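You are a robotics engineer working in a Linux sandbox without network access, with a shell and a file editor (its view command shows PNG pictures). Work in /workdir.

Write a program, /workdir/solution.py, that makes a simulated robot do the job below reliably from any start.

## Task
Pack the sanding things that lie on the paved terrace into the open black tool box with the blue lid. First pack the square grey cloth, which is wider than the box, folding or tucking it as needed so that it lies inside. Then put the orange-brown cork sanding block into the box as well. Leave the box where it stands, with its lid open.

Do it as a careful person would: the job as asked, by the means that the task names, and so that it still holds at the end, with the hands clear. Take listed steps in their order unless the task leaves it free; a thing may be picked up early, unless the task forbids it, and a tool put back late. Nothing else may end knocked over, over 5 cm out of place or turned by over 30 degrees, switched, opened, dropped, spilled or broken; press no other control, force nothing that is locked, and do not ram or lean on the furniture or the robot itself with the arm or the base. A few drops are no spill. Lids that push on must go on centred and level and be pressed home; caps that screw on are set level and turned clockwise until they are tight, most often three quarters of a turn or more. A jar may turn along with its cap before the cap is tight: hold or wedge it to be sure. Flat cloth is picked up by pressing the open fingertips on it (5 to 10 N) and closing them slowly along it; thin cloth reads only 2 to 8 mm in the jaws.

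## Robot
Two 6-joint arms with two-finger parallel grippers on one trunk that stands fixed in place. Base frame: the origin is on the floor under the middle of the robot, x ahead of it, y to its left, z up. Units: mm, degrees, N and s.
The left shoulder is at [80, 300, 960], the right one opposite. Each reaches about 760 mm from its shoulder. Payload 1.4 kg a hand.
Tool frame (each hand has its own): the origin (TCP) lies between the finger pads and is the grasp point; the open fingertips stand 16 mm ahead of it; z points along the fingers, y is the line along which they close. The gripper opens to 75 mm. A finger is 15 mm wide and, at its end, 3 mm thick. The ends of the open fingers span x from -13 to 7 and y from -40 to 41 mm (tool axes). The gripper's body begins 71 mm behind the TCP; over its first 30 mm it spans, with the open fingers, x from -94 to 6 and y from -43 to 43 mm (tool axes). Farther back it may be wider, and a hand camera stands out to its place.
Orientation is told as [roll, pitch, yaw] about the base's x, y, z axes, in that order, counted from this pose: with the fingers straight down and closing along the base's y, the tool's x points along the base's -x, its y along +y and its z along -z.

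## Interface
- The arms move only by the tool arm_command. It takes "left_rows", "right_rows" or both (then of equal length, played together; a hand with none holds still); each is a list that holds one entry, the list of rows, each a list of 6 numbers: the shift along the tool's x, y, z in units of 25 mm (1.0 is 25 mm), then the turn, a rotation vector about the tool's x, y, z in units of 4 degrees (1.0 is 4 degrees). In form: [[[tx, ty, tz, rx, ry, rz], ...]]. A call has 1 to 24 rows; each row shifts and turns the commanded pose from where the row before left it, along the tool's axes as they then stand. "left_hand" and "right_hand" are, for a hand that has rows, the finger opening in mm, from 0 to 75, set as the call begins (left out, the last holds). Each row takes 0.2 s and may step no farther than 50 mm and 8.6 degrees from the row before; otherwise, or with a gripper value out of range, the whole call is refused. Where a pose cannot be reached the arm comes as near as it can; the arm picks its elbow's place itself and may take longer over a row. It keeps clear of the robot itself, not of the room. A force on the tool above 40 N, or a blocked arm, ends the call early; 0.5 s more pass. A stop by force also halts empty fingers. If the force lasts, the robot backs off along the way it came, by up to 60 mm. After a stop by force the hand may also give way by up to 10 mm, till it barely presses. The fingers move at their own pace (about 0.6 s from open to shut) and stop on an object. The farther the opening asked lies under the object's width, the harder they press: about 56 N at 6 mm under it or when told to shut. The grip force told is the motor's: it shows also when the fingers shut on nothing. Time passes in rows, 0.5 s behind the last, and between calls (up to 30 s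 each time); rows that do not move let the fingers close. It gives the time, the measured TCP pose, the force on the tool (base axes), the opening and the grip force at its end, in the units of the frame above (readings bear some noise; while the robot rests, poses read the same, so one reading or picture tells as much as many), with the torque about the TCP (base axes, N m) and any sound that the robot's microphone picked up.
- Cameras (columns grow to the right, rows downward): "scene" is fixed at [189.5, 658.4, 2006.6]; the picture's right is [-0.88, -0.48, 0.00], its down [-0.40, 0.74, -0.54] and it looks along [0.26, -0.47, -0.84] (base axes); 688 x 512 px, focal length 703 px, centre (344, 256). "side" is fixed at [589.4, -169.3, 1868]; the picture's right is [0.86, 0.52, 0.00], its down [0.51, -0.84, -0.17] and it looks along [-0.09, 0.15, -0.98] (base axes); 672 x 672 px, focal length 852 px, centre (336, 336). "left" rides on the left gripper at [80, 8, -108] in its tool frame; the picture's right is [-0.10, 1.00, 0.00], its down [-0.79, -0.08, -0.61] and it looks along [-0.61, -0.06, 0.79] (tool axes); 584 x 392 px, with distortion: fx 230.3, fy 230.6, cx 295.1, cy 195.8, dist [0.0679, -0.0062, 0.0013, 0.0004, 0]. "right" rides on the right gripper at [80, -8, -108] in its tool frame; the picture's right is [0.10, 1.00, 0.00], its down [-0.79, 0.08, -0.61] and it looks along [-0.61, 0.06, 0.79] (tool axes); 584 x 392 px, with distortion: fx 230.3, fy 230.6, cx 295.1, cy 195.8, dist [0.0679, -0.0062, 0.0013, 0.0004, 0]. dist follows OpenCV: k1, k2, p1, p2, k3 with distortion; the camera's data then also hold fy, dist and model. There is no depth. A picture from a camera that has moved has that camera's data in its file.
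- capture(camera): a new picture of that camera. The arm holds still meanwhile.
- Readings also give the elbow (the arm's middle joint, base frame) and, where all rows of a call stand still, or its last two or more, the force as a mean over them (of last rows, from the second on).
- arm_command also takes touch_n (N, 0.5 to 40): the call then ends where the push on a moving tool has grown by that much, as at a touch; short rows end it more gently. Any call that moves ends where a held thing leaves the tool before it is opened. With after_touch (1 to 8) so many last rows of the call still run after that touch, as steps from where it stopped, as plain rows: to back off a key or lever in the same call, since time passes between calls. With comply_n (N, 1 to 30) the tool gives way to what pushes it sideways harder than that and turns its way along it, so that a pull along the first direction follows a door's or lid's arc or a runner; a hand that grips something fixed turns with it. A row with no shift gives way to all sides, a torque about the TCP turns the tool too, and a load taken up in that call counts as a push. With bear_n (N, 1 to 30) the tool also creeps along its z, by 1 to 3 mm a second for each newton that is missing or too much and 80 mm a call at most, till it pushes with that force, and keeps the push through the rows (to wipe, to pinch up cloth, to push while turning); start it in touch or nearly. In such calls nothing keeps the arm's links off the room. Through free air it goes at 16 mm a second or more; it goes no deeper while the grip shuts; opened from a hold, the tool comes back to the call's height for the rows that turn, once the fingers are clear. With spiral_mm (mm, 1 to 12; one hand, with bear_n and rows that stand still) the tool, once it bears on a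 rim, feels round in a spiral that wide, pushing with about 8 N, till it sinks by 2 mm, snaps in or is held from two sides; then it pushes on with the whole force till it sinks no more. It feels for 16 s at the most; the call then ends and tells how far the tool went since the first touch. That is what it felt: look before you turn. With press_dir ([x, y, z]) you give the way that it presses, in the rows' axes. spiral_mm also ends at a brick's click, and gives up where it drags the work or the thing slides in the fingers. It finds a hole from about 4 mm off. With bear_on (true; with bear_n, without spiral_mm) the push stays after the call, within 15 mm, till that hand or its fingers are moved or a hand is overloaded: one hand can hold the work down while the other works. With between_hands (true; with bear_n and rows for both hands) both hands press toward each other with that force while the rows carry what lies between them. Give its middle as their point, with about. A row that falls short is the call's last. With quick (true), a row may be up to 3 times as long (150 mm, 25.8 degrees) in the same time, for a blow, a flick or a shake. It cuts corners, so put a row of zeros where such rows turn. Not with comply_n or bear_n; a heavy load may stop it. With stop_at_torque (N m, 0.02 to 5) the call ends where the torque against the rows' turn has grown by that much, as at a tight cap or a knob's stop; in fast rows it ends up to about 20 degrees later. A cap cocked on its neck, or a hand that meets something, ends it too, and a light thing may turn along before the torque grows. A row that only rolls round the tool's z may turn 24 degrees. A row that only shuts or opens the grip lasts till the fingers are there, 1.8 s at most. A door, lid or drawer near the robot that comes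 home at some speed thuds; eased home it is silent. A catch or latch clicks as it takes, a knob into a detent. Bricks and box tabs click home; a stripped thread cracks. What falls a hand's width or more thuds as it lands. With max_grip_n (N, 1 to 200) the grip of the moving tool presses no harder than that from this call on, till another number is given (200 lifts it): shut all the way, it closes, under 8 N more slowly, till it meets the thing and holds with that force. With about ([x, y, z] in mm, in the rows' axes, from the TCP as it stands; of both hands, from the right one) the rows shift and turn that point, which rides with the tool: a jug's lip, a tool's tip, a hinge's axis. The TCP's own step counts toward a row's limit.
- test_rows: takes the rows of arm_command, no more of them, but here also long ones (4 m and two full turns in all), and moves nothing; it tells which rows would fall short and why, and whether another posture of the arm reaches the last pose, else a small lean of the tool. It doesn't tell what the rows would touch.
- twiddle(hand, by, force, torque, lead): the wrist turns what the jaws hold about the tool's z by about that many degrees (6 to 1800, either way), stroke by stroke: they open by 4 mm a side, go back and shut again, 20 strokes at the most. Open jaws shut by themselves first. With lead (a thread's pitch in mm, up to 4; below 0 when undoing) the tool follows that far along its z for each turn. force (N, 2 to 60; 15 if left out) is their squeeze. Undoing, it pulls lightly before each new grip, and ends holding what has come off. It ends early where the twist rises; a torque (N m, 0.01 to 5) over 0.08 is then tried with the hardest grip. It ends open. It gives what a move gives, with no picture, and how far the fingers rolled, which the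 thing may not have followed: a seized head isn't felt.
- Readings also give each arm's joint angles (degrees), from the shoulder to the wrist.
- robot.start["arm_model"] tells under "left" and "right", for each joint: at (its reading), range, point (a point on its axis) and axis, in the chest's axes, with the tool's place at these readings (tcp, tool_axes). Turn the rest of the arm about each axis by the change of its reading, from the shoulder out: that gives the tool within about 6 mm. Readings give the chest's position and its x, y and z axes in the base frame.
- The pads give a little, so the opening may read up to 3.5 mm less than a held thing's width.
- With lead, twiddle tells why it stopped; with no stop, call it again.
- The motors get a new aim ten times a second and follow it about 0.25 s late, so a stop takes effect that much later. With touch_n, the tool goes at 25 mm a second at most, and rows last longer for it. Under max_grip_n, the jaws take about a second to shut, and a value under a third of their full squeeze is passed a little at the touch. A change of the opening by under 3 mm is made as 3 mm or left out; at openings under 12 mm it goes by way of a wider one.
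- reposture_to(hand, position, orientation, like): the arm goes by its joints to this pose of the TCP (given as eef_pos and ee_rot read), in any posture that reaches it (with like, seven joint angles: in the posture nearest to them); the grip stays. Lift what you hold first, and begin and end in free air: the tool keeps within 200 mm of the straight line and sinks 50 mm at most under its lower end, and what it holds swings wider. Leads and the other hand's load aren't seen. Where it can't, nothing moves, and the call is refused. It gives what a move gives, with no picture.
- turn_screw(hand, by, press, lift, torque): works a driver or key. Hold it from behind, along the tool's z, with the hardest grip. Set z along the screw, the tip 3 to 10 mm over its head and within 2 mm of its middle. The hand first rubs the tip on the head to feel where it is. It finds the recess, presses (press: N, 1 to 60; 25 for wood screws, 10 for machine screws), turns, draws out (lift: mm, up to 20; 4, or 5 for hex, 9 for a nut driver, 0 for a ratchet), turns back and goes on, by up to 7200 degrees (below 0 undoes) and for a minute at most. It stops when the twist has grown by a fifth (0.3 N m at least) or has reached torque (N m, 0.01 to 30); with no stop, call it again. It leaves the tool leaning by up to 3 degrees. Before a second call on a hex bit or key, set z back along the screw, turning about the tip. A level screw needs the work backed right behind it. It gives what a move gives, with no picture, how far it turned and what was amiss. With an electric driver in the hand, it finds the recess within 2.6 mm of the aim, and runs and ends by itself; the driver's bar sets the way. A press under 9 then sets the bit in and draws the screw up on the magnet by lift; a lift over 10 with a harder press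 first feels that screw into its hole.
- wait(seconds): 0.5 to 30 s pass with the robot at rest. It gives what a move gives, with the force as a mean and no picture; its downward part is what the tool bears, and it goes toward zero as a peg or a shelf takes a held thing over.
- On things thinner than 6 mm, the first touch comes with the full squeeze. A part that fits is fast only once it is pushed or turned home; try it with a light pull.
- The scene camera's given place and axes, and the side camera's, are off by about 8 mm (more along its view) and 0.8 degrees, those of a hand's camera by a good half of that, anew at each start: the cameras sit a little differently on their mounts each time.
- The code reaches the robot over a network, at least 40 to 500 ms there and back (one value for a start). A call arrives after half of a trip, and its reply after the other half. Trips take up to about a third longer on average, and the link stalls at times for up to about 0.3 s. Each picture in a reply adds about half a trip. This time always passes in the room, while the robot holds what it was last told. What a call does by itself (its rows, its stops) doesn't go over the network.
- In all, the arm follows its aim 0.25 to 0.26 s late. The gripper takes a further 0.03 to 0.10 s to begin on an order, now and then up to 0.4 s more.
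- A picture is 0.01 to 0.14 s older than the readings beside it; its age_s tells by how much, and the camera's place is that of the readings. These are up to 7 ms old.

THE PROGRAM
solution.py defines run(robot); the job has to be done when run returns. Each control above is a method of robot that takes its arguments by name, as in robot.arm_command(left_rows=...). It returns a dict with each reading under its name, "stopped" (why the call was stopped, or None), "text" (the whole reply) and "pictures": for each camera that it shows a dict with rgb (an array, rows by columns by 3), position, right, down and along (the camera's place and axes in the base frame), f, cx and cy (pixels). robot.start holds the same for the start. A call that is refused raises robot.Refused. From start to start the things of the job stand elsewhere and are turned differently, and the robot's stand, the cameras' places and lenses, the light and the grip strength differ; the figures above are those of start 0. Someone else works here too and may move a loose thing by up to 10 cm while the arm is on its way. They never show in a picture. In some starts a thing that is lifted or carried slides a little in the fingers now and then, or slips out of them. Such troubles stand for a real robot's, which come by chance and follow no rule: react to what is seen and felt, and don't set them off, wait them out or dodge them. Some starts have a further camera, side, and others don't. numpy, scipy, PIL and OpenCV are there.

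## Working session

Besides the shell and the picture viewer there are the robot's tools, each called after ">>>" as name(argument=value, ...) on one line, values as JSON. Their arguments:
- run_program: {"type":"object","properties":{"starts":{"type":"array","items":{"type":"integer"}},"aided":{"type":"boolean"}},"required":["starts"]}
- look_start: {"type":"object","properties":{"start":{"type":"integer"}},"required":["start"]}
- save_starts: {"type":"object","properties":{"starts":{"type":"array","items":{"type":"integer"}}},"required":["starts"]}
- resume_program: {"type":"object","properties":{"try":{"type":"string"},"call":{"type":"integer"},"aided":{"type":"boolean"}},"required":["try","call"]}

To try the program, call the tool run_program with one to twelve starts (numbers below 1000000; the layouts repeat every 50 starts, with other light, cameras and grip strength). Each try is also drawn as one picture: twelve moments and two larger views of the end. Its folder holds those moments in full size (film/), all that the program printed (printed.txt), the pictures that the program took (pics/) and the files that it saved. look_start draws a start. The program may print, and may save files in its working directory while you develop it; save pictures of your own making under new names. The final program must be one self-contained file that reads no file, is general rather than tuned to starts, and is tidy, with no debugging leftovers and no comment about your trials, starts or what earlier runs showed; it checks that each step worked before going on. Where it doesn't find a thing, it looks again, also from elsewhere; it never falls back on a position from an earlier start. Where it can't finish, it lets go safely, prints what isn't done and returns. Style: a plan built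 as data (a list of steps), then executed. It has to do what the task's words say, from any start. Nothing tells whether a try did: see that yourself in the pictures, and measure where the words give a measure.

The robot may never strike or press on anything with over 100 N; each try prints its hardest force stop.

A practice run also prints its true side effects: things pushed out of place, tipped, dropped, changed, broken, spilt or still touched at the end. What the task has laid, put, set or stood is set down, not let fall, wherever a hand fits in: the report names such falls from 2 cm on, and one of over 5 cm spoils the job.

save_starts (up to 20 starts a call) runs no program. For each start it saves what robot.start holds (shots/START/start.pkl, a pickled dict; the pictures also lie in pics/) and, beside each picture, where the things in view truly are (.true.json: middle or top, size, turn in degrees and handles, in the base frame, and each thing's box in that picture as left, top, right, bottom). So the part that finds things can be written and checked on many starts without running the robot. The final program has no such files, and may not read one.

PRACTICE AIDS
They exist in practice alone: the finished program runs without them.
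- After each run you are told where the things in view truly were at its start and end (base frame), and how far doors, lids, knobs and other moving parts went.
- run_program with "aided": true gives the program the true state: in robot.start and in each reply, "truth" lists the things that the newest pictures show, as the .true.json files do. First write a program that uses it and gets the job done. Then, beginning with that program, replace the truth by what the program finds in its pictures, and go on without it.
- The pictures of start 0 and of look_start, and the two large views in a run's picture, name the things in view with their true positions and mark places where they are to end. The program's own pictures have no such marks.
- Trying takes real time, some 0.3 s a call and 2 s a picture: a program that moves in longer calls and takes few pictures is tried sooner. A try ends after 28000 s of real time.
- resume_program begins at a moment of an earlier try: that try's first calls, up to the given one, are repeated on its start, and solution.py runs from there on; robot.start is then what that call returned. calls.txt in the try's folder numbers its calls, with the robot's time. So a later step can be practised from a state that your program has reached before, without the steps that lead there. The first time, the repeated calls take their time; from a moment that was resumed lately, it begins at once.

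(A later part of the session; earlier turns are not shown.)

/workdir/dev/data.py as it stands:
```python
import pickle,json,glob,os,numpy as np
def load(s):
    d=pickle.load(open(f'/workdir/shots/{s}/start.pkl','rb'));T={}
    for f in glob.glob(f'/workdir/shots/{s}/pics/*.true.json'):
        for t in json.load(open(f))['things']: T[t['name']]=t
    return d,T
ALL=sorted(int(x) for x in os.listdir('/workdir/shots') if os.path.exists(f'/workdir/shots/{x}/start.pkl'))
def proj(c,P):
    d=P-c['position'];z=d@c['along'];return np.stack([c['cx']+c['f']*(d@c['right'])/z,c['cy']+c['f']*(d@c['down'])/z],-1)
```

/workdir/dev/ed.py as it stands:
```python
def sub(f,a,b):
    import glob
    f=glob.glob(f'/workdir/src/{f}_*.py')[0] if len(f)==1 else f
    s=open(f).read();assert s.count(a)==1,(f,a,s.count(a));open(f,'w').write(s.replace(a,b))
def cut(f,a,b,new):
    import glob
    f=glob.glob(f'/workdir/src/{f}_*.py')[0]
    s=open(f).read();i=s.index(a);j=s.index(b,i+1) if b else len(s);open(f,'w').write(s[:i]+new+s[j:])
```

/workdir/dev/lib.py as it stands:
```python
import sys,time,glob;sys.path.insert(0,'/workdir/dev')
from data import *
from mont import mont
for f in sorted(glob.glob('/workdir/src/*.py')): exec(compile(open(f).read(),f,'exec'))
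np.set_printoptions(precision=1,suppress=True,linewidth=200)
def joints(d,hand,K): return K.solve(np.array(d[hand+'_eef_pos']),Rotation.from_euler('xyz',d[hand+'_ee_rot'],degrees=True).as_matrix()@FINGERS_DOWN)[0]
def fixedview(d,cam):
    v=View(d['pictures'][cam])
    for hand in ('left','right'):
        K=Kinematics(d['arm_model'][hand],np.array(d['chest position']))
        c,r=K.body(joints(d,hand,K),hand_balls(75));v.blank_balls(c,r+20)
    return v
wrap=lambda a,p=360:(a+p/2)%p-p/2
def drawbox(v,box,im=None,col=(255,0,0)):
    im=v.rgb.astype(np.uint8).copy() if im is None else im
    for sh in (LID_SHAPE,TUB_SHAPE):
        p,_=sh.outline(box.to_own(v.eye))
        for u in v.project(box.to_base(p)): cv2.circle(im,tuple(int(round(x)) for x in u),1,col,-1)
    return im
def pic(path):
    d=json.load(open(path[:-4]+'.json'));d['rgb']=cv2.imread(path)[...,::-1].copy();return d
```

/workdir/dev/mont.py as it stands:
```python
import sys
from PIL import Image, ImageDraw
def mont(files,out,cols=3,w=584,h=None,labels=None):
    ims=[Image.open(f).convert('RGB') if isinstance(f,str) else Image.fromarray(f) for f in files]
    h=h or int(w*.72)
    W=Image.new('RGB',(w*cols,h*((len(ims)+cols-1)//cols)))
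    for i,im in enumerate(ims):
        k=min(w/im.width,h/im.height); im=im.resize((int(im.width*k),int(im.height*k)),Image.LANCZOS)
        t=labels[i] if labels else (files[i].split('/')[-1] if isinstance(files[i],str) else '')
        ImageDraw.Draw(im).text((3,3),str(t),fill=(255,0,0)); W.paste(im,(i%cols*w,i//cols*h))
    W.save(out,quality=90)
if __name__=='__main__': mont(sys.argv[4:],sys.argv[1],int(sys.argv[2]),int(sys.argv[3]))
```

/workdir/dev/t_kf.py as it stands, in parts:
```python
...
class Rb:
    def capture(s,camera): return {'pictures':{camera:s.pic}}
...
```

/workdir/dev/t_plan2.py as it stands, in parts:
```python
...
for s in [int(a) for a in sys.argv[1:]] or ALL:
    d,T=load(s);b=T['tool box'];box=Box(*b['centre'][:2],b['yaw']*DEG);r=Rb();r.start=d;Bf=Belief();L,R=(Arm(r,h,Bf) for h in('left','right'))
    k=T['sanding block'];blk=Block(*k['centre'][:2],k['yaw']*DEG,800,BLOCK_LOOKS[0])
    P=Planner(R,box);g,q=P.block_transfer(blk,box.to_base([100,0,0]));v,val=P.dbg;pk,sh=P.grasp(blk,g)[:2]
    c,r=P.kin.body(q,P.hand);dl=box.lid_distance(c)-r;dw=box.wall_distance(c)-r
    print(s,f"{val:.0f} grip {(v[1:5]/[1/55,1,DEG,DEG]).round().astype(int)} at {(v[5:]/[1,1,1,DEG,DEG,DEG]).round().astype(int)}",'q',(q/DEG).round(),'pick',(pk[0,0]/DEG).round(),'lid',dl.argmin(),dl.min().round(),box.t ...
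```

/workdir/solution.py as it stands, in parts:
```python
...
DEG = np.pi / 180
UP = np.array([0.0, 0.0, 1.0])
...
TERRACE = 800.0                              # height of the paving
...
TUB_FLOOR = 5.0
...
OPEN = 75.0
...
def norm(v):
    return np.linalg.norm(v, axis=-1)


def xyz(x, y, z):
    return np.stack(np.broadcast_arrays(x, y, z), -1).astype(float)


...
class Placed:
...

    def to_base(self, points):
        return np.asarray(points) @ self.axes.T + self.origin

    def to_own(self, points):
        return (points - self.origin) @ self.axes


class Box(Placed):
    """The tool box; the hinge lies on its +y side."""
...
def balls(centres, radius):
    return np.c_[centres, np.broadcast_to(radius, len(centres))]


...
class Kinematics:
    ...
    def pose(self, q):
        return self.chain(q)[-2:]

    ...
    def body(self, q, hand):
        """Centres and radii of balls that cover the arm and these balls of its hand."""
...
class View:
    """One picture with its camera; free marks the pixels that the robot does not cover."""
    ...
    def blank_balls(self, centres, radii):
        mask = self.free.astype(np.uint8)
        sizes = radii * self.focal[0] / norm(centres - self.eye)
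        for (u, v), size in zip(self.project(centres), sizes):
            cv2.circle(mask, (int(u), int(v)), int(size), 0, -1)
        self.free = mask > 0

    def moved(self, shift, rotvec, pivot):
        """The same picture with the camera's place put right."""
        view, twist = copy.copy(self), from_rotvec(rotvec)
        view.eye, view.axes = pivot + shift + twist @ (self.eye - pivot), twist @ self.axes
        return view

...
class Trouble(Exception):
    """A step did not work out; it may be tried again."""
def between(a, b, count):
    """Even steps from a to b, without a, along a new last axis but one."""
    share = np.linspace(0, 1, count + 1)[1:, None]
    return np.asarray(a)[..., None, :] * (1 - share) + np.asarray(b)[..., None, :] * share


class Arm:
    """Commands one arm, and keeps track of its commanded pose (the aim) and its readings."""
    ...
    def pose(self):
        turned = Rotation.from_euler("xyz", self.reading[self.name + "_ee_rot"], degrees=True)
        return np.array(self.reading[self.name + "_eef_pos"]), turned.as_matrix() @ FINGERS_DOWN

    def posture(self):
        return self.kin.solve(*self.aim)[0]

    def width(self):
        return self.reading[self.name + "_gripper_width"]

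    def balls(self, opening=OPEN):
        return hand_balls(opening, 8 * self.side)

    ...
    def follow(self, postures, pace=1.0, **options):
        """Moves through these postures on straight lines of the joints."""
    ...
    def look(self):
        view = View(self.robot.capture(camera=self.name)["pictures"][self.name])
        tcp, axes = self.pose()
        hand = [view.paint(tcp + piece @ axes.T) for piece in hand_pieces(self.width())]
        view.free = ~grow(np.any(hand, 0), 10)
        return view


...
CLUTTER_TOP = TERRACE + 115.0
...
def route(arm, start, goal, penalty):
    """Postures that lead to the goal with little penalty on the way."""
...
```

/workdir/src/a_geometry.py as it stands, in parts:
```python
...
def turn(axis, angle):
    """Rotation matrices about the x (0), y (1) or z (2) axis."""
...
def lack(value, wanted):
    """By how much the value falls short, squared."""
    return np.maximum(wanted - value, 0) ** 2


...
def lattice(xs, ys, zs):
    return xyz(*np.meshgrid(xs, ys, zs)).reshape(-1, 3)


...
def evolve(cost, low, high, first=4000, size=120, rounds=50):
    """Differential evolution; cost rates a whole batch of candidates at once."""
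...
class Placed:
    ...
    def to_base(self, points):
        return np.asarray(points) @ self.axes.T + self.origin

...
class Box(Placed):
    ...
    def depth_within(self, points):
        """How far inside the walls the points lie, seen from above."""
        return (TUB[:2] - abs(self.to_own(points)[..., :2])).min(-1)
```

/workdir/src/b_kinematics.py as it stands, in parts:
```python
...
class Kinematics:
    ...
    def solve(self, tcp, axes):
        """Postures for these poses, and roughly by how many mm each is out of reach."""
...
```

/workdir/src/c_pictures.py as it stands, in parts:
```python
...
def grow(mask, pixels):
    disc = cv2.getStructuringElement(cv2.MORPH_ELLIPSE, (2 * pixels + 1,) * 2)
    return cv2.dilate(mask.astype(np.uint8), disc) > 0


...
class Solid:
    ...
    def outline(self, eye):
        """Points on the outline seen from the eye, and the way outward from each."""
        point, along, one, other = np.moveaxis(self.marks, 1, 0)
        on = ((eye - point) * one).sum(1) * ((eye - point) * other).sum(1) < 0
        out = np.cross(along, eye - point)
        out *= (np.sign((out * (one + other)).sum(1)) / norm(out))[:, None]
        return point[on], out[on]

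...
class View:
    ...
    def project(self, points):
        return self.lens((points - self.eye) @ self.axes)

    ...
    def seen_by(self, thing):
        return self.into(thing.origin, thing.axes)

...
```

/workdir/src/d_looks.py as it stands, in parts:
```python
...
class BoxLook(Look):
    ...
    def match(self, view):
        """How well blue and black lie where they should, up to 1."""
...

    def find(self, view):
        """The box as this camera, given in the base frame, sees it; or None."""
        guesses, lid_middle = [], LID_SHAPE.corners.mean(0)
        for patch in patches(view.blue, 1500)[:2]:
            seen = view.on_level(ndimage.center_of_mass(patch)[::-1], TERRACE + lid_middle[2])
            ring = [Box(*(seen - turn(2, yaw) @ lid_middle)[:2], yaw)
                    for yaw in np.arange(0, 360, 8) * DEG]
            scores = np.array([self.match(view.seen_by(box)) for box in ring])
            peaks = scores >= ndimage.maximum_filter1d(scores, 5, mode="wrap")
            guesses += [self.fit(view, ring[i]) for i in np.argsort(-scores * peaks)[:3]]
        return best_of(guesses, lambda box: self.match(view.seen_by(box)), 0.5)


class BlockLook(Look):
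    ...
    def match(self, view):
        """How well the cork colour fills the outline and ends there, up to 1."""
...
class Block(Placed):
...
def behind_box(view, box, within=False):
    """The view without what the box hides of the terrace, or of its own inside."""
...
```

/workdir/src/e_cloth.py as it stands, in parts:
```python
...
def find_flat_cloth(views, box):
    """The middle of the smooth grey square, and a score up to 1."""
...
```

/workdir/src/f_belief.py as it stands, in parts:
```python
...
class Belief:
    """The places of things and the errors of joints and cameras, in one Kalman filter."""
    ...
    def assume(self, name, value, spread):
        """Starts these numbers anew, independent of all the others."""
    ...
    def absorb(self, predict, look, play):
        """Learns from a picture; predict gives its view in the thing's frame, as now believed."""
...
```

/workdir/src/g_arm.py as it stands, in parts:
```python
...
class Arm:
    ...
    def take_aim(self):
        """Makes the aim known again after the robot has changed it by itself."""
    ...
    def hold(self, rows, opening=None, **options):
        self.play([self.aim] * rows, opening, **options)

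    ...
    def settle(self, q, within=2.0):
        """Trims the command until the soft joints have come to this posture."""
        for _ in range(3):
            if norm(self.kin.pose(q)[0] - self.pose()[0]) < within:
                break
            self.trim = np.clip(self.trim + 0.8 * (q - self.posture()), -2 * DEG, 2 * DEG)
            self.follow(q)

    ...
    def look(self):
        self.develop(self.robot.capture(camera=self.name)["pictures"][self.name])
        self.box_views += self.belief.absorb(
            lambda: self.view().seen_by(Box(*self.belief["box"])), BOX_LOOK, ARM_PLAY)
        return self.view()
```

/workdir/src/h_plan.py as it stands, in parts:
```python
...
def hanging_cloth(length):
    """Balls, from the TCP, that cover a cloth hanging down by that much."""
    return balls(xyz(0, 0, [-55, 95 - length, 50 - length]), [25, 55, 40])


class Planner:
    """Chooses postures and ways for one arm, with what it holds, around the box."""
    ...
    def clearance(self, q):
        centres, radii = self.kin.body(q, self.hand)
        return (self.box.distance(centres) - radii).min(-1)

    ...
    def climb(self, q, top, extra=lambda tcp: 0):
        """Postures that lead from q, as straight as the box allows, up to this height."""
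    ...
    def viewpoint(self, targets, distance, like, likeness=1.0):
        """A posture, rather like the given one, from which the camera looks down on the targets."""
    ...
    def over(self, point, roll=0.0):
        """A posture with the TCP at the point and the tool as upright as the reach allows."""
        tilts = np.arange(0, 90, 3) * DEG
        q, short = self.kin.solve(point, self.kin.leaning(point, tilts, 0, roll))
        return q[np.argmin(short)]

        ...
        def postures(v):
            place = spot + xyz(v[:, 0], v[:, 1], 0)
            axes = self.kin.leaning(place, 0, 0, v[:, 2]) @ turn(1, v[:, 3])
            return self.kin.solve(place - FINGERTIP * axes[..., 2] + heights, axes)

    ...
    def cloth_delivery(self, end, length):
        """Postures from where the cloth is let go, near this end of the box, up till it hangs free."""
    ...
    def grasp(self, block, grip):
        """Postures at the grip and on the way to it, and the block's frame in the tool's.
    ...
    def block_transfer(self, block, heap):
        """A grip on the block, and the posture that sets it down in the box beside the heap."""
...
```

```bash
cd /workdir/dev && cat > t_plan3.py <<'E'
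from lib import *
class Rb: pass
for s in [int(a) for a in sys.argv[1:]] or ALL:
    d,T=load(s);b=T['tool box'];box=Box(*b['centre'][:2],b['yaw']*DEG);r=Rb();r.start=d;Bf=Belief();L,R=(Arm(r,h,Bf) for h in('left','right'))
    k=T['sanding block'];block=Block(*k['centre'][:2],k['yaw']*DEG,800,BLOCK_LOOKS[0]);self=Planner(R,box,68)
    corners = lattice(*np.outer(block.half, [-1, 1])) + UP * block.half
    print(s)
    for name,usepick,pr,maxfall in (('now',1,(-.4,.4),18),('nopick',0,(-.4,.4),18),('fall40',1,(-1.1,1.1),40),('upright',1,(1.45,1.69),99),('upright-',1,(-1.69,-1.45),99)):
        def rate(v):
            pick, short, origin, in_tool = self.grasp(block, v[:, :5])
            x, y, gap, yaw, roll, pitch = v[:, 5:].T
            lying = turn(2, yaw) @ turn(0, roll) @ turn(1, pitch)
            spread = corners @ np.swapaxes(lying, 1, 2)
            place = self.box.to_base(xyz(x, y, TUB_FLOOR + gap - spread[..., 2].min(1)))
            axes = lying @ np.swapaxes(in_tool, 1, 2)
            q, miss = self.kin.solve(place - (axes @ origin[..., None])[..., 0], axes)
            fall = gap + np.ptp(spread[..., 2], axis=1) / 2 - block.half[2]
            cl=self.clearance(q)
            return q,cl,usepick*(short.sum(0)*3+np.maximum(8-self.clearance(pick[0]),0)*3)+3*miss-cl+lack(maxfall,fall)+lack(self.box.depth_within(place[:, None] + spread).min(1), 18)
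        ro=.1 if maxfall>50 else .7
        v=min((evolve(lambda v:rate(v)[2],[w,-.7,6,-.9,-.2,-170,-60,2,y-.9,-ro,pr[0]],[w,.7,14,.6,.2,170,60,5 if maxfall>50 else 40,y+.9,ro,pr[1]],first=1000,size=60,rounds=100) for w in (0,np.pi) for y in np.arange(4)*np.pi/2),key=lambda r:r[1])
        q,cl,val=rate(v[0][None]);v=v[0]
        print('  ',name,cl.round(),val.round(),f"grip {(v[1:5]/[1/55,1,DEG,DEG]).round().astype(int)} at {(v[5:]/[1,1,1,DEG,DEG,DEG]).round().astype(int)}",(q[0]/DEG).round().astype(int))
E
export OMP_NUM_THREADS=1; (python t_plan3.py 2 7 11 > /tmp/a &  python t_plan3.py 15 24 > /tmp/b; wait); cat /tmp/a /tmp/b
```

```text
2
   now [-5.] [5.] grip [ 14  13 -52 -11] at [-108   26    2  227  -40    0] [-3 72 35 50 59 17]
   nopick [-5.] [5.] grip [ 37  14 -47 -11] at [-95  -7   2 219 -37   0] [-1 69 38 46 52 11]
   fall40 [-4.] [4.] grip [ 11   8 -45  -7] at [-111   -4    8  237  -27   24] [-3 60 64 11 63 13]
   upright [-4.] [4.] grip [38  9 -2  8] at [137  21   2 187   0  92] [ 47  68  91 -74 -40   3]
   upright- [5.] [-5.] grip [38 14 16 11] at [-107    2    5   79   -5  -83] [-3 59 49 49 65 70]
7
   now [6.] [-6.] grip [ 29  14 -45  11] at [-120   15    2   86    0  -18] [-1 57 58 58 63 83]
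   nopick [6.] [-5.] grip [ 26  14 -46 -11] at [-119    6    2   86    1  -17] [-1 62 49 65 63 83]
   fall40 [12.] [-12.] grip [ 38  13 -24  11] at [-96   2   2  82  -5 -47] [-2 48 72 37 70 72]
   upright [1.] [-1.] grip [-38   9 -46  11] at [-103  -17    5  267    6   83] [ -5  65  34  76  37 -88]
   upright- [-4.] [4.] grip [-38  14  -1   8] at [125  18   2  -4   0 -93] [ 49  69  90 -75 -53   5]
11
   now [-2.] [2.] grip [38 14 12 11] at [-125   40    2  275    0  -18] [ 11  46  64  71  -6 -96]
   nopick [-2.] [2.] grip [-38  14  10  11] at [-128   39    2   93    0   18] [ 11  46  64  72  -8 -98]
   fall40 [14.] [-14.] grip [38 14 32 11] at [-118   29    2   69    0  -54] [14 40 66 60 18 53]
   upright [14.] [-14.] grip [-38  14  19   7] at [-83  16   5 270   4  83] [ 2 44 72 56 64 86]
   upright- [13.] [-13.] grip [38 14 18 11] at [-80  21   5  93   0 -83] [ 2 52 59 72 65 93]
15
   now [7.] [-7.] grip [ 27  14 -42  11] at [-121  -11    2  103    0  -18] [18 61 48 62 60 80]
   nopick [6.] [-6.] grip [-19  14 -51 -11] at [-122   -8   11  283   -1    7] [18 61 49 61 58 79]
   fall40 [16.] [-16.] grip [ 38  14 -13  -8] at [-111   20    4  102   -1  -48] [18 47 67 55 60 78]
   upright [-7.] [7.] grip [ 18  10 -35  10] at [-125   28    5  283    5   85] [  8  57  72  53  50 -82]
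   upright- [16.] [-16.] grip [38  6 16 11] at [-76  18   4 105   2 -83] [17 55 55 66 67 83]
24
   now [-20.] [20.] grip [-38  14 -10  11] at [-121   50    3  280    4   14] [  21   49   61   65    3 -101]
   nopick [1.] [-1.] grip [-22  14 -49  11] at [-121   26    2  281    5   14] [10 56 60 59 63 91]
   fall40 [-5.] [5.] grip [-34  13 -11  11] at [-125    0    5   38   40  -29] [ 5 47 77 31 50  7]
   upright [-9.] [9.] grip [-34  14  -8   8] at [-129   33    4  265   -6   86] [  -1   54   86   26   78 -110]
   upright- [-4.] [4.] grip [-38  12  -4   9] at [107  16   2  10   0 -90] [ 58  67  96 -78 -48   4]
```

```bash
cd /workdir && cat > src/i_scene.py <<'E'
# ---------------------------------------------------------------- looking around

class Scene:
    """The robot's two arms and fixed cameras, and the box between them."""

    def __init__(self, robot):
        self.robot, self.belief = robot, Belief()
        self.arms = [Arm(robot, name, self.belief) for name in ("left", "right")]
        self.cameras = [name for name in ("side", "scene") if name in robot.start["pictures"]]
        for name in self.cameras:
            self.belief.assume(name, 0, 2 * MOUNT_SPREAD)

    @property
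    def box(self):
        return Box(*self.belief["box"]) if "box" in self.belief.slots else None

    def arm_for(self, point):
        return min(self.arms, key=lambda arm: norm(arm.motors.base - point))

    def planner(self, arm, **load):
        return Planner(arm, self.box, **load)

    def travel(self, arm, goal, pace=1.0, **load):
        arm.trim = np.zeros(6)
        arm.follow(self.planner(arm, **load).route(arm.posture(), goal), pace)

    def overview(self, pictures=None):
        """Views of the fixed cameras. Finds the box anew if it isn't where it was."""
        sights = {name: View((pictures or self.robot.capture(camera=name)["pictures"])[name])
                  for name in self.cameras}
        for arm in self.arms:
            centres, radii = arm.kin.body(arm.posture(), arm.balls())
            for sight in sights.values():
                sight.blank_balls(centres, radii + 20)

        def view(name):
            return sights[name].moved(self.belief[name])

        known = self.box
        seen = [BOX_LOOK.find(view(name), known) for name in self.cameras]
        seen = [box for box in seen if box]
        if seen and (not known or min(box.shift_from(known) for box in seen) > 12):
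            print('box anew', seen[0].pose())  #DBG
            self.belief.assume("box", seen[0].pose(), [50, 50, 0.2])
            for name in self.cameras:
                self.belief.absorb(lambda: view(name).seen_by(self.box), BOX_LOOK, STEADY)
        return [view(name) for name in self.cameras]

    def look_at(self, arm, targets, distance, roll=0.0, like=None, likeness=1.0):
        """Takes the hand's camera to where it sees the targets, and returns its view."""
        planner = self.planner(arm)
        if like is None:
            like = planner.over(np.r_[(2 * targets.mean(0) + arm.motors.base)[:2] / 3,
                                      TRAVEL_HEIGHT + 60], roll)
        self.travel(arm, planner.viewpoint(targets, distance, like, likeness))
        return arm.look()

    def calibrate(self, arm):
        """Learns the arm's errors by looking at the box from several postures."""
        for roll, distance in ((1.2, 430), (-1.2, 400), (0, 330), (0.6, 480), (-0.6, 350)):
            if arm.box_views < 3:
                self.look_at(arm, self.box.to_base(BOX_MARKS), distance, arm.side * roll)
        if arm.box_views < 2:
            raise Trouble(f"the {arm.name} hand's camera does not make out the box")

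    def rise(self, arm, **load):
        """Takes the hand up into free air."""
        if arm.pose()[0][2] < TRAVEL_HEIGHT - 30:
            arm.follow(self.planner(arm, **load).climb(arm.posture(), TRAVEL_HEIGHT), 0.5)

    def stow(self, arm):
        if abs(arm.posture() - arm.rest).max() > 0.1:
            self.rise(arm)
            self.travel(arm, arm.rest)

    def take_turn(self, arm):
        """Gives this arm the room over the terrace."""
        for other in self.arms:
            if other is not arm:
                self.stow(other)
        return arm


E
cat > src/j_steps.py <<'E'
# ---------------------------------------------------------------- the job

SEARCH_SPOTS = xyz([500, 600, 400], [400, 250, 600], TERRACE)


def square(middle, half):
    return middle + lattice([-half, 0, half], [-half, 0, half], [0])


class Packing:
    """The steps of the job. Each raises Trouble where it didn't work out."""

    def __init__(self, robot):
        self.scene = Scene(robot)
        self.arm = self.cloth = self.heap = self.block = self.grip = self.way = None

    def find_box(self):
        self.scene.overview()
        if not self.scene.box:
            raise Trouble("the tool box is not to be seen")

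    def stow_hands(self):
        for arm in self.scene.arms:
            self.scene.stow(arm)

    def find_cloth(self):
        scene = self.scene
        views = scene.overview()
        for spot in [find_flat_cloth(views, scene.box)[0], *SEARCH_SPOTS]:
            self.arm = scene.take_turn(scene.arm_for(spot))
            views.append(scene.look_at(self.arm, square(spot, 150), 380))
            middle, score = find_flat_cloth(views, scene.box)
            print('cloth', spot, middle, score)  #DBG
            if score > 0.6:
                self.cloth = Cloth(middle, True)
                return
        raise Trouble("the cloth is not to be seen")

    def calibrate(self):
        self.scene.calibrate(self.arm)

    def reach_for_cloth(self):
        scene, arm = self.scene, self.arm
        view = scene.look_at(arm, square(self.cloth.middle, 140), 330)
        middle, score = find_flat_cloth([view], scene.box)
        print('cloth', middle, score)  #DBG
        self.cloth = Cloth(middle, True)
        planner = scene.planner(arm)
        pinch = planner.pinch(middle)
        self.way = np.vstack([pinch[:-1], planner.climb(pinch[-1], TRAVEL_HEIGHT - 30)])
        scene.travel(arm, self.way[-1])
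        arm.follow(self.way[:0:-1], 0.5)
        arm.settle(self.way[1], 4)
        arm.look()

    def pinch_cloth(self):
        arm = self.arm
        arm.follow(self.way[0], 0.15)
        down = (-UP @ arm.pose()[1]).tolist()
        for rows, opening in ((6, OPEN), (3, 55), (3, 35), (3, 15), (4, 0)):
            arm.hold(rows, opening, bear_n=7, press_dir=down)
            print('pinch', arm.pose()[0], arm.width(), arm.reading[arm.name + '_ft_force'])  #DBG
        arm.take_aim()

    def lift_cloth(self):
        arm = self.arm
        arm.follow(self.scene.planner(arm, opening=10).climb(self.way[1], CLUTTER_TOP + 235), 0.6, opening=0)
        arm.look()
        print('lifted', arm.width())  #DBG
        if arm.width() < 1:
            raise Trouble("the cloth is not in the hand")

    def lower_cloth(self):
        scene, arm = self.scene, self.arm
        scene.overview()
        end = np.sign(scene.box.axes[:, 0] @ [0.3, arm.side, 0])
        self.way = scene.planner(arm, opening=30).cloth_delivery(end, 215)
        scene.travel(arm, self.way[-1], 0.6, opening=10, hanging=hanging_cloth(215))
        scene.overview()
        arm.settle(self.way[-1], 4)
        arm.follow(self.way[::-1], 0.3)

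    def release_cloth(self):
        self.heap = self.arm.pose()[0]
        self.arm.hold(4, 35)
        self.arm.follow(self.way, 0.4)
        self.arm.hold(1, OPEN)

    def check_cloth(self):
        scene = self.scene
        scene.look_at(self.arm, scene.box.to_base(RIM), 330, like=self.way[-1], likeness=0.3)

    def find_block(self):
        scene = self.scene
        self.stow_hands()
        seen = [find_block(view, scene.box) for view in scene.overview()]
        for spot in [block.origin for block in seen if block] + list(SEARCH_SPOTS * [1, -1, 1]):
            self.arm = scene.take_turn(scene.arm_for(spot))
            self.block = find_block(scene.look_at(self.arm, square(spot, 90), 330), scene.box)
            if self.block:
                return
        raise Trouble("the sanding block is not to be seen")

    def measure_block(self, view):
        scene, arm = self.scene, self.arm
        block = find_block(view, scene.box)
        if not block:
            raise Trouble("the sanding block is no longer where it was")
        scene.belief.assume("block", block.pose(), [20, 20, 0.2])
        ok = scene.belief.absorb(lambda: behind_box(arm.view(), scene.box).seen_by(
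            block.at(scene.belief["block"])), block.look, ARM_PLAY)
        before, self.block = self.block, block.at(scene.belief["block"])
        self.block = self.block.at(self.block.pose() + [0, 0, np.pi * round((before.yaw - self.block.yaw) / np.pi)])
        print('block', ok, self.block.pose() / [1, 1, DEG], scene.belief.last / [1, 1, 1, DEG, DEG, DEG])  #DBG
        return self.block.shift_from(before)

    def reach_for_block(self):
        scene, arm = self.scene, self.arm
        self.measure_block(scene.look_at(arm, square(self.block.origin, 70), 260))
        planner = scene.planner(arm)
        self.grip, self.drop = planner.block_transfer(self.block, self.heap)
        print('plan', planner.dbg[0] * 10, planner.dbg[1], planner.clearance(self.drop))  #DBG
        self.way = planner.climb(planner.grasp(self.block, self.grip)[0][2, 0], TRAVEL_HEIGHT)
        scene.travel(arm, self.way[-1])
        arm.follow(self.way[::-1], 0.5)
        if self.measure_block(arm.look()) > 20:
            raise Trouble("the sanding block has been moved")

    def grip_block(self):
        scene, arm = self.scene, self.arm
        for _ in range(2):
            line = scene.planner(arm).grasp(self.block, self.grip)[0][:, 0]
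            arm.follow(line[1], 0.3)
            arm.settle(line[1])
            self.measure_block(arm.look())
            print('  tcp', self.block.to_own(arm.pose()[0]))  #DBG
        arm.follow(line[0], 0.2)
        print('  tcp', self.block.to_own(arm.pose()[0]), arm.pose()[0] - arm.kin.pose(line[0])[0])  #DBG
        arm.hold(4, 2 * self.block.half[1] - 12)
        print('  grip', arm.width())  #DBG
        arm.follow(self.way, 0.5)
        arm.look()

    def lower_block(self):
        scene, arm = self.scene, self.arm
        scene.overview()
        self.way = scene.planner(arm).climb(self.drop, TRAVEL_HEIGHT)
        scene.travel(arm, self.way[-1], 0.6)
        arm.settle(self.way[-1], 3)
        arm.follow(self.way[::-1], 0.25)
        print('  down', arm.pose()[0] - arm.kin.pose(self.way[0])[0], arm.reading[arm.name + '_ft_force'])  #DBG
        arm.hold(3, OPEN)
        arm.follow(self.way, 0.3)
        arm.look()


Step = namedtuple("Step", "what action again")

PLAN = [
    Step("find the tool box", Packing.find_box, None),
    Step("clear the cameras' view", Packing.stow_hands, None),
    Step("find the cloth", Packing.find_cloth, None),
    Step("calibrate the arm", Packing.calibrate, None),
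    Step("reach for the cloth", Packing.reach_for_cloth, None),
    Step("pinch the cloth", Packing.pinch_cloth, None),
    Step("lift the cloth", Packing.lift_cloth, None),
    Step("lower the cloth", Packing.lower_cloth, None),
    Step("release the cloth", Packing.release_cloth, None),
    Step("check the cloth", Packing.check_cloth, None),
    Step("find the block", Packing.find_block, None),
    Step("calibrate the arm", Packing.calibrate, None),
    Step("reach for the block", Packing.reach_for_block, None),
    Step("grip the block", Packing.grip_block, None),
    Step("lower the block", Packing.lower_block, None),
    Step("take the hands away", Packing.stow_hands, None),
]


def run(robot):
    job = Packing(robot)
    robot.job = job  #DBG
    for step in PLAN:
        try:
            robot.step = step.what  #DBG
            step.action(job)
        except Trouble as trouble:
            print(step.what, trouble)
            return
E
cat > dev/spy.py <<'E'


import pickle, builtins, traceback, zlib
np.set_printoptions(precision=1, suppress=True, linewidth=200)
_run, _log = run, []
class Spy:
    step = ''
    def __init__(s, r):
        s.r, s.Refused, s.start, s.shots, s.t, s.truth = r, r.Refused, dict(r.start), [], 0, {}
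        if NOSIDE: s.start['pictures'] = {k: v for k, v in s.start['pictures'].items() if k != 'side'}
        s.note(s.start)
    def note(s, out):
        for t in out.get('truth') or []:
            if t['name'] in ('rag', 'tool box', 'sanding block'):
                v = np.r_[t['centre'], t.get('yaw') or 0]; old = s.truth.get(t['name'])
                if old is None or abs(v - old).max() > 1.5:
                    s.truth[t['name']] = v; print('      TRUE', t['name'], v, t.get('top_z', ''))
    def __getattr__(s, name):
        def call(**k):
            out = getattr(s.r, name)(**k); s.t = out.get('time', s.t); s.note(out)
            if name == 'capture' and 'job' in s.__dict__:
                sc = s.job.scene; p = dict(out['pictures'][k['camera']]); p.pop('rgb')
                s.shots.append((k['camera'], s.step, p, copy.deepcopy(sc.belief.__dict__), [{a: b for a, b in A.reading.items() if a != 'pictures'} for A in sc.arms], dict(s.truth)))
            return out
        return call
def run(robot):
    global print
    spy = None
    def print(*a):
        _log.append(f"{spy.t if spy else 0:.0f} #{len(spy.shots) if spy else 0} " + ' '.join(f'{x:.2f}' if isinstance(x, (float, np.floating)) else str(x) for x in a))
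        if ':' in _log[-1] or 'one.' in _log[-1]: builtins.print(_log[-1][:230])
    spy = Spy(robot)
    try: _run(spy)
    except Exception: builtins.print(traceback.format_exc()[-900:])
    print('end')
    open('log.txt', 'w').write('\n'.join(_log) + '\n')
    pickle.dump(({k: v for k, v in spy.start.items()}, spy.shots), open('shots.pkl', 'wb'))
E
cat > mk.sh <<'E'
#!/bin/bash
# mk.sh dev|noside|final
cd /workdir
case $1 in
 final) cat src/*.py | grep -v '#DBG' > solution.py;;
 noside) (cat src/*.py dev/spy.py; echo NOSIDE=True) > solution.py;;
 *) (cat src/*.py dev/spy.py; echo NOSIDE=False) > solution.py;;
esac
[ -n "$2" ] && cat $2 >> solution.py
python -c "import solution"
E
chmod +x mk.sh; cd dev; python - <<'E'
from ed import *
sub('a','''    def to_base(self, points):''','''    def shift_from(self, other):
        """How far the thing has gone from that place, a turn counted at 100 mm from its middle."""
        return norm(self.origin - other.origin) + 100 * norm(self.axes[0] - other.axes[0])

    def to_base(self, points):''')
sub('d','''    def find(self, view):
        """The box as this camera, given in the base frame, sees it; or None."""
''','''    def find(self, view, known=None):
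        """The box as this camera, given in the base frame, sees it; or None."""
        if known and self.match(view.seen_by(known)) > 0.75:
            return self.fit(view, known)
''')
sub('g','''        return self.view()
''','''        print('   look', self.box_views, self.belief.last / [1, 1, 1, DEG, DEG, DEG], self.belief["box"] / [1, 1, DEG])  #DBG
        return self.view()
''')
E
cat > t_rise.py <<'E'
from lib import *
class Rb: pass
for s in ALL:
    d,T=load(s);b=T['tool box'];box=Box(*b['centre'][:2],b['yaw']*DEG);r=Rb();r.start=d;Bf=Belief()
    est=BOX_LOOK.find(fixedview(d,'scene'))
    for h in('left','right'):
        A=Arm(r,h,Bf);P=Planner(A,est);p=P.climb(A.posture(),TRAVEL_HEIGHT);p=np.vstack([p,P.route(p[-1],A.rest)]);Q=Planner(A,box);c=Q.clearance(between(p[:-1],p[1:],10)).min();c0=Q.clearance(p[0])
        if c<25: print(s,h,c0.round(),c.round(),est.origin-box.origin)
E
python t_rise.py; ../mk.sh
```

```text
1 left 20.0 20.0 [-10.5  -6.9   0. ]
3 left 20.0 22.0 [  2.6 -16.9   0. ]
5 right 12.0 15.0 [-14.7 -22.2   0. ]
8 left -3.0 2.0 [7.2 1.9 0. ]
9 left 0.0 4.0 [-13.2  -2.7   0. ]
11 right 5.0 7.0 [6.8 5.3 0. ]
12 left 5.0 -8.0 [ 50.2 -23.3   0. ]
13 left 22.0 23.0 [13.8 -0.1  0. ]
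16 left 18.0 21.0 [  0.4 -22.4   0. ]
17 left 18.0 21.0 [  2.4 -12.    0. ]
18 right 18.0 21.0 [-0.9 -7.2  0. ]
19 left 6.0 7.0 [ 11.2 -14.7   0. ]
20 left 16.0 20.0 [-7.   1.9  0. ]
23 right 18.0 21.0 [14.8 11.7  0. ]
25 right 16.0 20.0 [3.5 6.2 0. ]
30 left 8.0 9.0 [ -1.8 -15.6   0. ]
33 left 2.0 5.0 [13.  -6.8  0. ]
34 left 13.0 15.0 [-13.  -10.8   0. ]
37 right 22.0 22.0 [ 0.8 20.   0. ]
38 right 20.0 24.0 [ 4.5 -2.4  0. ]
40 right 21.0 24.0 [3.  3.5 0. ]
42 left 21.0 22.0 [-6.5 -3.9  0. ]
44 left 17.0 21.0 [7.  4.2 0. ]
47 left 16.0 16.0 [ -2.6 -39.9   0. ]
49 left 4.0 7.0 [15.7  4.   0. ]
```

```bash
cd /workdir/dev; python - <<'E'
from ed import *
sub('j','''    def find_box(self):''','''    def lift_hands(self):
        """Up and a little outward, which is away from whatever stands between the hands."""
        for arm in self.scene.arms:
            (tcp, axes), facing = arm.pose(), turn(2, arm.posture()[0])
            tilted = facing @ turn(1, -np.arange(0, 30, 3) * DEG) @ facing.T @ axes
            q, short = arm.kin.solve(tcp + 75 * UP, tilted)
            arm.follow(q[np.argmin(short)] + [arm.side * 7 * DEG, 0, 0, 0, 0, 0], 0.5)

    def find_box(self):''')
sub('j','''    Step("find the tool box"''','''    Step("lift the hands", Packing.lift_hands, None),
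    Step("find the tool box"''')
sub('j',"print(step.what, trouble)","print(step.what + ':', trouble)")
E
../mk.sh
```

```text
(no output)
```

>>> run_program(starts=[0,13], aided=true)

```text
start 0: the program ran to its end; ended at 145 s after 79 calls; force stops 0; side effects: none; picture: runs/007_start0/film.png
truly, at the start (base frame, mm): rag middle [609.0, 389.0, 803.0], its own corners [[747.0, 524.0, 803.0], [483.0, 528.0, 804.0], [476.0, 261.0, 803.0], [740.0, 258.0, 804.0]], 100% lying open; tool box middle [620.0, 20.0, 861.0], turned -90.0 degrees; sanding block middle [549.0, -259.0, 815.0], turned -56.0 degrees; brown screw box left flap middle [798.0, 414.0, 910.0], turned to 6.0 degrees (shut 0.0, open 110.0); short batten middle [813.0, -353.0, 827.0], turned 0.0 degrees; pointed picket middle [769.0, -516.0, 809.0], turned -90.0 degrees
truly, at the end (base frame, mm): rag middle [629.0, 122.0, 825.0], its own corners [[712.0, 44.0, 810.0], [661.0, 146.0, 812.0], [569.0, 152.0, 808.0], [587.0, 68.0, 807.0]], 34% lying open; tool box middle [620.0, 20.0, 861.0], turned -90.0 degrees; sanding block middle [598.0, -77.0, 819.0], turned 0.0 degrees
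truly, parts that move: brown screw box left flap turns from 0 (shut) to 110 (open) degrees: 6 at the start, 6 to 6 on the way, 6 at the end; tool box lid turns from 0 (shut) to 105 (open) degrees: 105 at the start, 105 to 105 on the way, 105 at the end; brown screw box lock tab turns from -89 (shut) to 110 (open) degrees: 22 at the start, 22 to 22 on the way, 22 at the end; brown screw box lid turns from 0 (shut) to 170 (open) degrees: 177.2 at the start, 177.2 to 177.2 on the way, 177.2 at the end; brown screw box right flap turns from 0 (shut) to 110 (open) degrees: 14 at the start, 14 to 14 on the way, 14 at the end; tape hook slides from 0 (shut) to 56 (open) mm: 56 at the start, 56 to 56 on the way, 56 at the end; outer tape length slides from 0 (shut) to 56 (open) mm: 56 at the start, 56 to 56 on the way, 56 at the end

start 13: the program ran to its end; ended at 174 s after 89 calls; force stops 0; side effects: sanding block was let fall 3 cm into its place; picture: runs/007_start13/film.png
truly, at the start (base frame, mm): rag middle [559.0, 389.0, 803.0], its own corners [[697.0, 524.0, 803.0], [433.0, 528.0, 804.0], [426.0, 261.0, 803.0], [690.0, 258.0, 804.0]], 100% lying open; tool box middle [527.0, 10.0, 861.0], turned 88.0 degrees; sanding block middle [537.0, -375.0, 815.0], turned 76.0 degrees; tool box lid middle [352.0, 15.0, 1017.0], turned to 105.0 degrees (shut 0.0, open 105.0); started screw middle [720.0, -353.0, 845.0], turned -90.0 degrees; brown screw box left flap middle [748.0, 414.0, 910.0], turned to 6.0 degrees (shut 0.0, open 110.0); short batten middle [763.0, -353.0, 827.0], turned 0.0 degrees; pointed picket middle [719.0, -516.0, 809.0], turned -90.0 degrees; brown screw box lock tab middle [803.0, 363.0, 912.0], turned to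 22.0 degrees (shut -89.0, open 110.0); started screw middle [808.0, -353.0, 845.0], turned -90.0 degrees; brown screw box middle [813.0, 392.0, 854.0], turned -18.0 degrees; wood chip middle [827.0, 303.0, 801.0], turned -40.0 degrees
truly, at the end (base frame, mm): rag middle [537.0, 94.0, 834.0], its own corners [[569.0, 17.0, 812.0], [616.0, 38.0, 810.0], [501.0, 120.0, 808.0], [463.0, 109.0, 816.0]], 25% lying open; tool box middle [527.0, 10.0, 861.0], turned 88.0 degrees; sanding block middle [555.0, -73.0, 819.0], turned 83.0 degrees
truly, parts that move: tool box lid turns from 0 (shut) to 105 (open) degrees: 105 at the start, 105 to 105 on the way, 105 at the end; brown screw box left flap turns from 0 (shut) to 110 (open) degrees: 6 at the start, 6 to 6 on the way, 6 at the end; brown screw box lock tab turns from -89 (shut) to 110 (open) degrees: 22 at the start, 22 to 22 on the way, 22 at the end; brown screw box lid turns from 0 (shut) to 170 (open) degrees: 177.2 at the start, 177.2 to 177.2 on the way, 177.2 at the end; brown screw box right flap turns from 0 (shut) to 110 (open) degrees: 14 at the start, 14 to 14 on the way, 14 at the end; tape hook slides from 0 (shut) to 56 (open) mm: 56 at the start, 56 to 56 on the way, 56 at the end; outer tape length slides from 0 (shut) to 56 (open) mm: 56 at the start, 56 to 56 on the way, 56 at the end; middle tape length slides from 0 (shut) to 56 (open) mm: 56 at the start, 56 to 56 on the way, 56 at the end
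```

```bash
cd /workdir; git add -A src dev mk.sh >/dev/null 2>&1; git commit -qm first 2>/dev/null; grep -v 'TRUE rag' runs/007_start0/log.txt | grep -v look; echo; cat runs/007_start13/log.txt
```

```text
0 #0       TRUE tool box [620.  20. 861. -90.] 
0 #0       TRUE sanding block [ 549. -259.  815.  -56.] 
4 #2 box anew [611.2  23.3   4.7]
18 #5 cloth [608. 396. 805.] [612. 396. 805.] 0.70
31 #8 cloth [612. 396. 805.] 0.53
40 #9 pinch [606.9 396.5 823. ] 75.10 [5.8, 0.8, 7.6]
46 #9 pinch [609.8 396.4 822.6] 55.40 [2.9, 0.5, 9.1]
48 #9 pinch [613.7 397.  822.4] 33.20 [-3.8, 0.6, 8.3]
50 #9 pinch [616.3 397.6 822.1] 14.60 [-1.7, -0.1, 9.0]
56 #9 pinch [617.3 398.  822.1] 8.60 [-2.3, -0.5, 10.5]
61 #10 lifted 7.80
107 #21 block True [ 545.1 -269.4  125.1] [ 1.1  0.9  3.5  0.2  0.2 -0.1]
107 #21 plan [  31.4    2.7   96.1   -2.9   -0.5 1039.2 -178.2   30.9  -31.4   -0.9    0.8] 687.78 17.34
113 #22 block True [ 542.9 -268.1  124.3] [1.6 0.3 1.7 0.1 0.2 0.1]
116 #23 block True [ 543.1 -269.8  124.2] [ 1.5  0.1  1.4  0.   0.2 -0. ]
116 #23   tcp [19.6  2.7 61. ]
118 #24 block True [ 542.5 -269.6  124.2] [ 0.8  0.   0.6  0.   0.1 -0. ]
118 #24   tcp [17.   1.6 60. ]
120 #24   tcp [12.7 -2.8 33.1] [3.  0.2 3.9]
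122 #24       TRUE sanding block [ 552. -257.  815.  -56.] 
122 #24   grip 61.60
124 #24       TRUE sanding block [ 551. -256.  974.  -50.] 
129 #27       TRUE sanding block [612. -79. 991.   0.] 
130 #27       TRUE sanding block [614. -74. 985.   1.] 
134 #27       TRUE sanding block [598. -77. 822.   0.] 
134 #27   down [-0.9  2.6 -3.2] [9.3, 2.9, 2.7]
136 #27       TRUE sanding block [598. -77. 819.   0.] 
145 #28 end

0 #0       TRUE rag [559. 389. 803.   0.] 806.00
0 #0       TRUE tool box [527.  10. 861.  88.] 
0 #0       TRUE sanding block [ 537. -375.  815.   76.] 
4 #2 box anew [532.1   1.7   1.5]
18 #5    look 1 [ 2.4  8.2  7.  -2.3 -1.1  0.7] [528.1   5.   88.3]
18 #5 cloth [556. 388. 805.] [556. 388. 805.] 0.75
23 #6    look 2 [-4.3 -1.7 -4.5  1.  -0.5 -0.1] [532.    4.8  88.3]
33 #7    look 3 [-8.2  6.1 -1.4 -0.4  0.8  0. ] [540.7   5.1  88.2]
39 #8    look 4 [-0.1  0.2 -0.1  0.2  0.  -0.2] [540.9   5.   88.2]
39 #8 cloth [572. 392. 805.] 0.69
46 #9    look 4 [ 0.1 -0.1  0.1 -0.   0.   0. ] [541.    5.   88.2]
50 #9 pinch [567.  390.5 819.8] 75.00 [9.5, 2.9, 5.3]
56 #9 pinch [568.6 391.2 819.2] 54.20 [4.0, 1.1, 10.0]
58 #9       TRUE rag [560. 390. 805.   0.] 831.00
58 #9 pinch [570.2 391.5 818.9] 34.80 [-6.0, -0.3, 8.9]
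60 #9 pinch [572.2 392.1 819. ] 15.40 [1.3, 0.7, 9.3]
61 #9 pinch [572.9 391.9 819.2] 7.80 [-2.3, 0.3, 9.2]
66 #9       TRUE rag [ 584.  395. 1071.    0.] 1155.00
66 #10    look 4 [ 0.1 -0.1  0.1 -0.   0.   0. ] [541.    5.   88.2]
66 #10 lifted 7.60
74 #12       TRUE rag [ 556.  121. 1069.    0.] 1155.00
75 #12       TRUE rag [ 535.   85. 1077.    0.] 1163.00
77 #14       TRUE rag [ 532.   82. 1071.    0.] 1157.00
78 #14       TRUE rag [ 533.   80. 1080.    0.] 1166.00
83 #14       TRUE rag [537.  91. 844.   0.] 920.00
85 #14       TRUE rag [537.  91. 836.   0.] 901.00
89 #14       TRUE rag [537.  94. 834.   0.] 898.00
93 #15    look 5 [-0.1 -0.3 -1.   0.1 -0.2  0.2] [541.2   5.4  88.1]
102 #18    look 0 [-0.1 -0.5 -0.   0.  -0.  -0. ] [541.2   5.4  88.1]
109 #19    look 1 [-31.3   3.2   9.   -3.3  -3.4  -3.8] [542.1   7.5  88.2]
122 #20    look 2 [ 6.6 12.  -1.1  0.7 -0.6  0.1] [548.1  14.7  89.1]
128 #21    look 3 [ 0.  -0.9  1.6 -1.  -0.3 -0.2] [547.6  13.9  89. ]
131 #22    look 3 [ 0.1 -0.3  0.2  0.   0.  -0. ] [547.6  14.   89. ]
131 #22 block True [ 550.  -375.7   77.2] [ 3.4  3.9  1.5 -0.2  0.  -1.2]
131 #22 plan [    0.     -0.4   110.1    -5.3    -0.6 -1118.9  -198.1    20.2    15.5     0.4    -2.1] 1451.12 8.82
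138 #23    look 4 [ 0.2 -0.6  2.7 -0.4 -0.1 -0.4] [547.1  13.2  88.9]
138 #23 block True [ 555.4 -368.7   76.7] [-7.4 -0.4  3.7 -0.2 -0.1  0.5]
142 #24    look 4 [ 0.2  0.3  0.2  0.   0.  -0. ] [546.9  12.8  88.9]
142 #24 block True [ 547.4 -403.4   76.7] [-3.1  0.3  1.5 -0.1  0.  -0.2]
142 #24   tcp [28.7  2.2 63.6]
147 #25    look 4 [ 0.1  0.2  0.1  0.   0.  -0. ] [546.8  12.7  88.9]
147 #25 block True [ 555.  -367.6   76.2] [-1.4 -0.3  0.8  0.  -0.1  0.1]
147 #25   tcp [-44.6   1.1  57.7]
150 #25   tcp [-43.   -3.3  41.6] [ 1.3 -4.4 10.3]
151 #25       TRUE sanding block [ 539. -375.  815.   77.] 
151 #25   grip 61.40
154 #25       TRUE sanding block [ 547. -355.  981.   70.] 
154 #26    look 5 [ 1.3 -3.  -0.1  0.   0.2 -0.5] [545.9  11.9  88.7]
158 #28       TRUE sanding block [538. -74. 999.  87.] 
159 #28       TRUE sanding block [539. -71. 998.  87.] 
163 #28       TRUE sanding block [554. -76. 848.  88.] 
163 #28   down [ 4.2 -1.  10.7] [-0.4, -0.8, 1.9]
164 #28       TRUE sanding block [555. -73. 819.  83.] 
168 #29    look 6 [-0.3 -0.9 -5.   0.   0.9  0.1] [545.5  11.5  88.7]
174 #29 end
```

View /workdir/runs/007_start13/film.png

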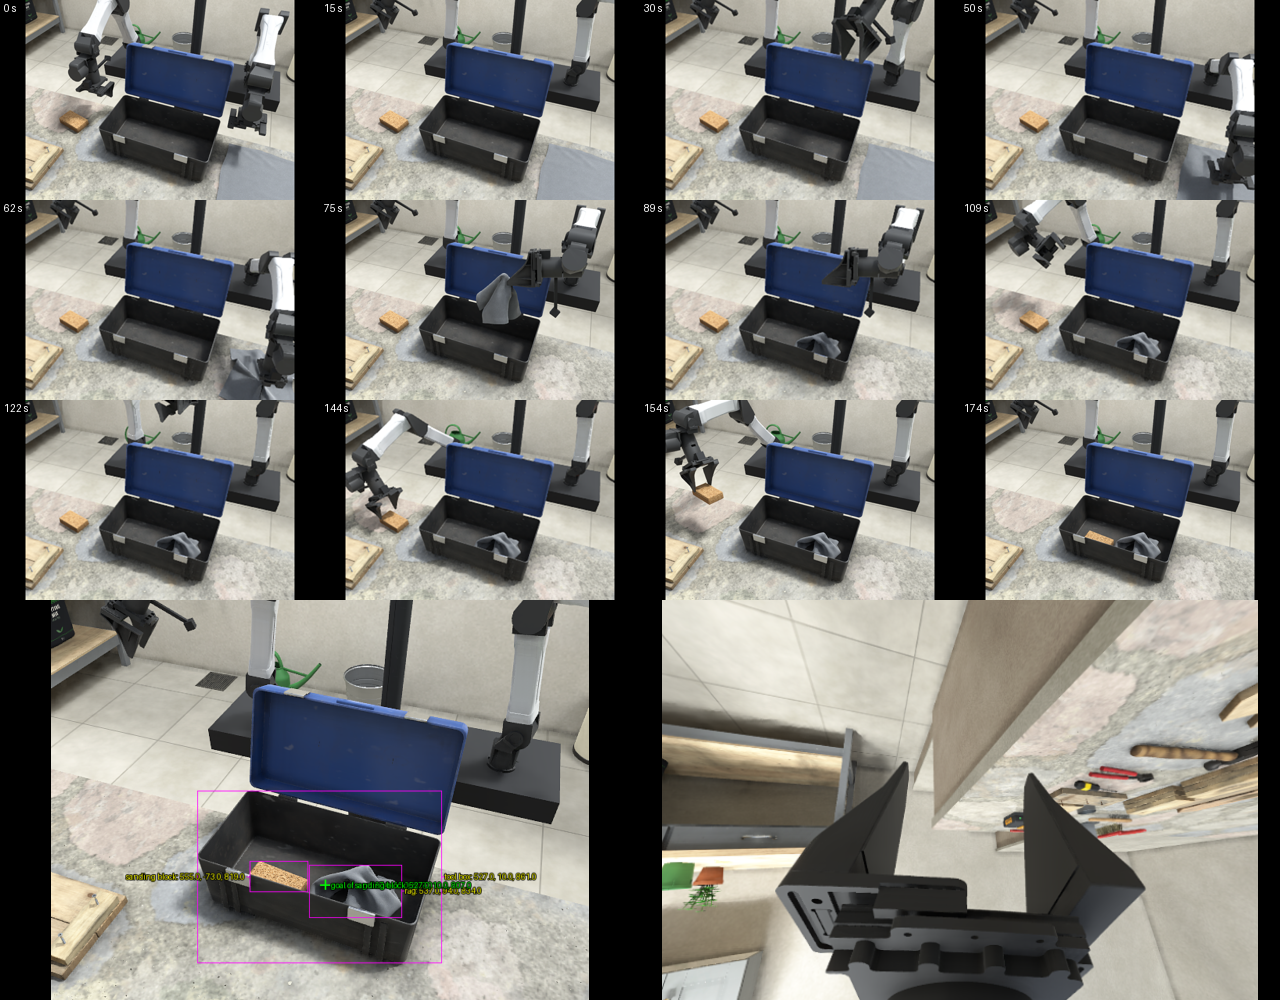

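```bash
cd /workdir/dev; cat >> lib.py <<'E'
class Rb:
    def capture(s,camera): return {'pictures':{camera:s.pic}}
_runs={}
def shots(run):
    if run not in _runs:
        _runs[run]=pickle.load(open(f'/workdir/runs/{run}/shots.pkl','rb'))+([f for f in sorted(glob.glob(f'/workdir/runs/{run}/pics/*.png')) if '/000_' not in f],)
    return _runs[run]
def shot(run,n):
    """scene and view as the program had them at picture #n (1-based)"""
    global print
    start,S,files=shots(run);cam,step,p,bel,rds,truth=S[n-1];assert cam in files[n-1].split('/')[-1]
    import builtins;print=lambda *a:None
    r=Rb();r.start=start;sc=Scene(r);sc.belief.__dict__.update(copy.deepcopy(bel));r.pic=dict(p,rgb=cv2.imread(files[n-1])[...,::-1].copy())
    for A,rd in zip(sc.arms,rds): A.reading=rd
    sc.arm=([A for A in sc.arms if A.name==cam]+[None])[0];sc.truth=truth;sc.step=step
    if sc.arm: v=sc.arm.look()
    else:
        v=View(r.pic)
        for A in sc.arms:
            c,rr=A.kin.body(A.posture(),A.balls());v.blank_balls(c,rr+20)
        v=v.moved(sc.belief[cam])
    print=builtins.print
    return sc,v
def dots(im,px,col):
    for u in px: cv2.circle(im,tuple(int(round(x)) for x in u),1,col,-1)
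def show(v):
    im=v.rgb.astype(np.uint8).copy();im[grow(v.free,1)&~v.free]=(0,255,255);return im
E
cat > t.py <<'E'
from lib import *
ims=[]
for run,n in [('007_start13',k) for k in (18,22,23,24,25,26)]+[('007_start0',k) for k in (8,22,23)]:
    sc,v=shot(run,n);im=drawbox(v,sc.box,show(v));b=find_block(v,sc.box)
    if b: w=v.seen_by(b);dots(im,w.project(b.look.shape.outline(w.eye)[0]),(0,255,0));print(n,b.half,b.pose(),b.look.match(w))
    ims.append(im)
mont(ims,'../pics/a.jpg',3,540,363)
E
rm ../pics/a.jpg; python t.py
```

```text
18 [55. 31. 15.] [ 514.6 -391.4    1.4] 0.57124203
22 [55. 31. 15.] [ 547.2 -375.6    1.3] 0.66232204
23 [55. 31. 15.] [ 553.7 -375.7    1.3] 0.6934921
24 [55. 31. 15.] [ 546.8 -406.4    1.3] 0.6312819
25 [55. 31. 15.] [ 555.  -369.     1.3] 0.71281636
22 [55. 31. 15.] [ 542.9 -266.7    2.2] 0.85301447
23 [55. 31. 15.] [ 542.9 -268.5    2.2] 0.9057458
```

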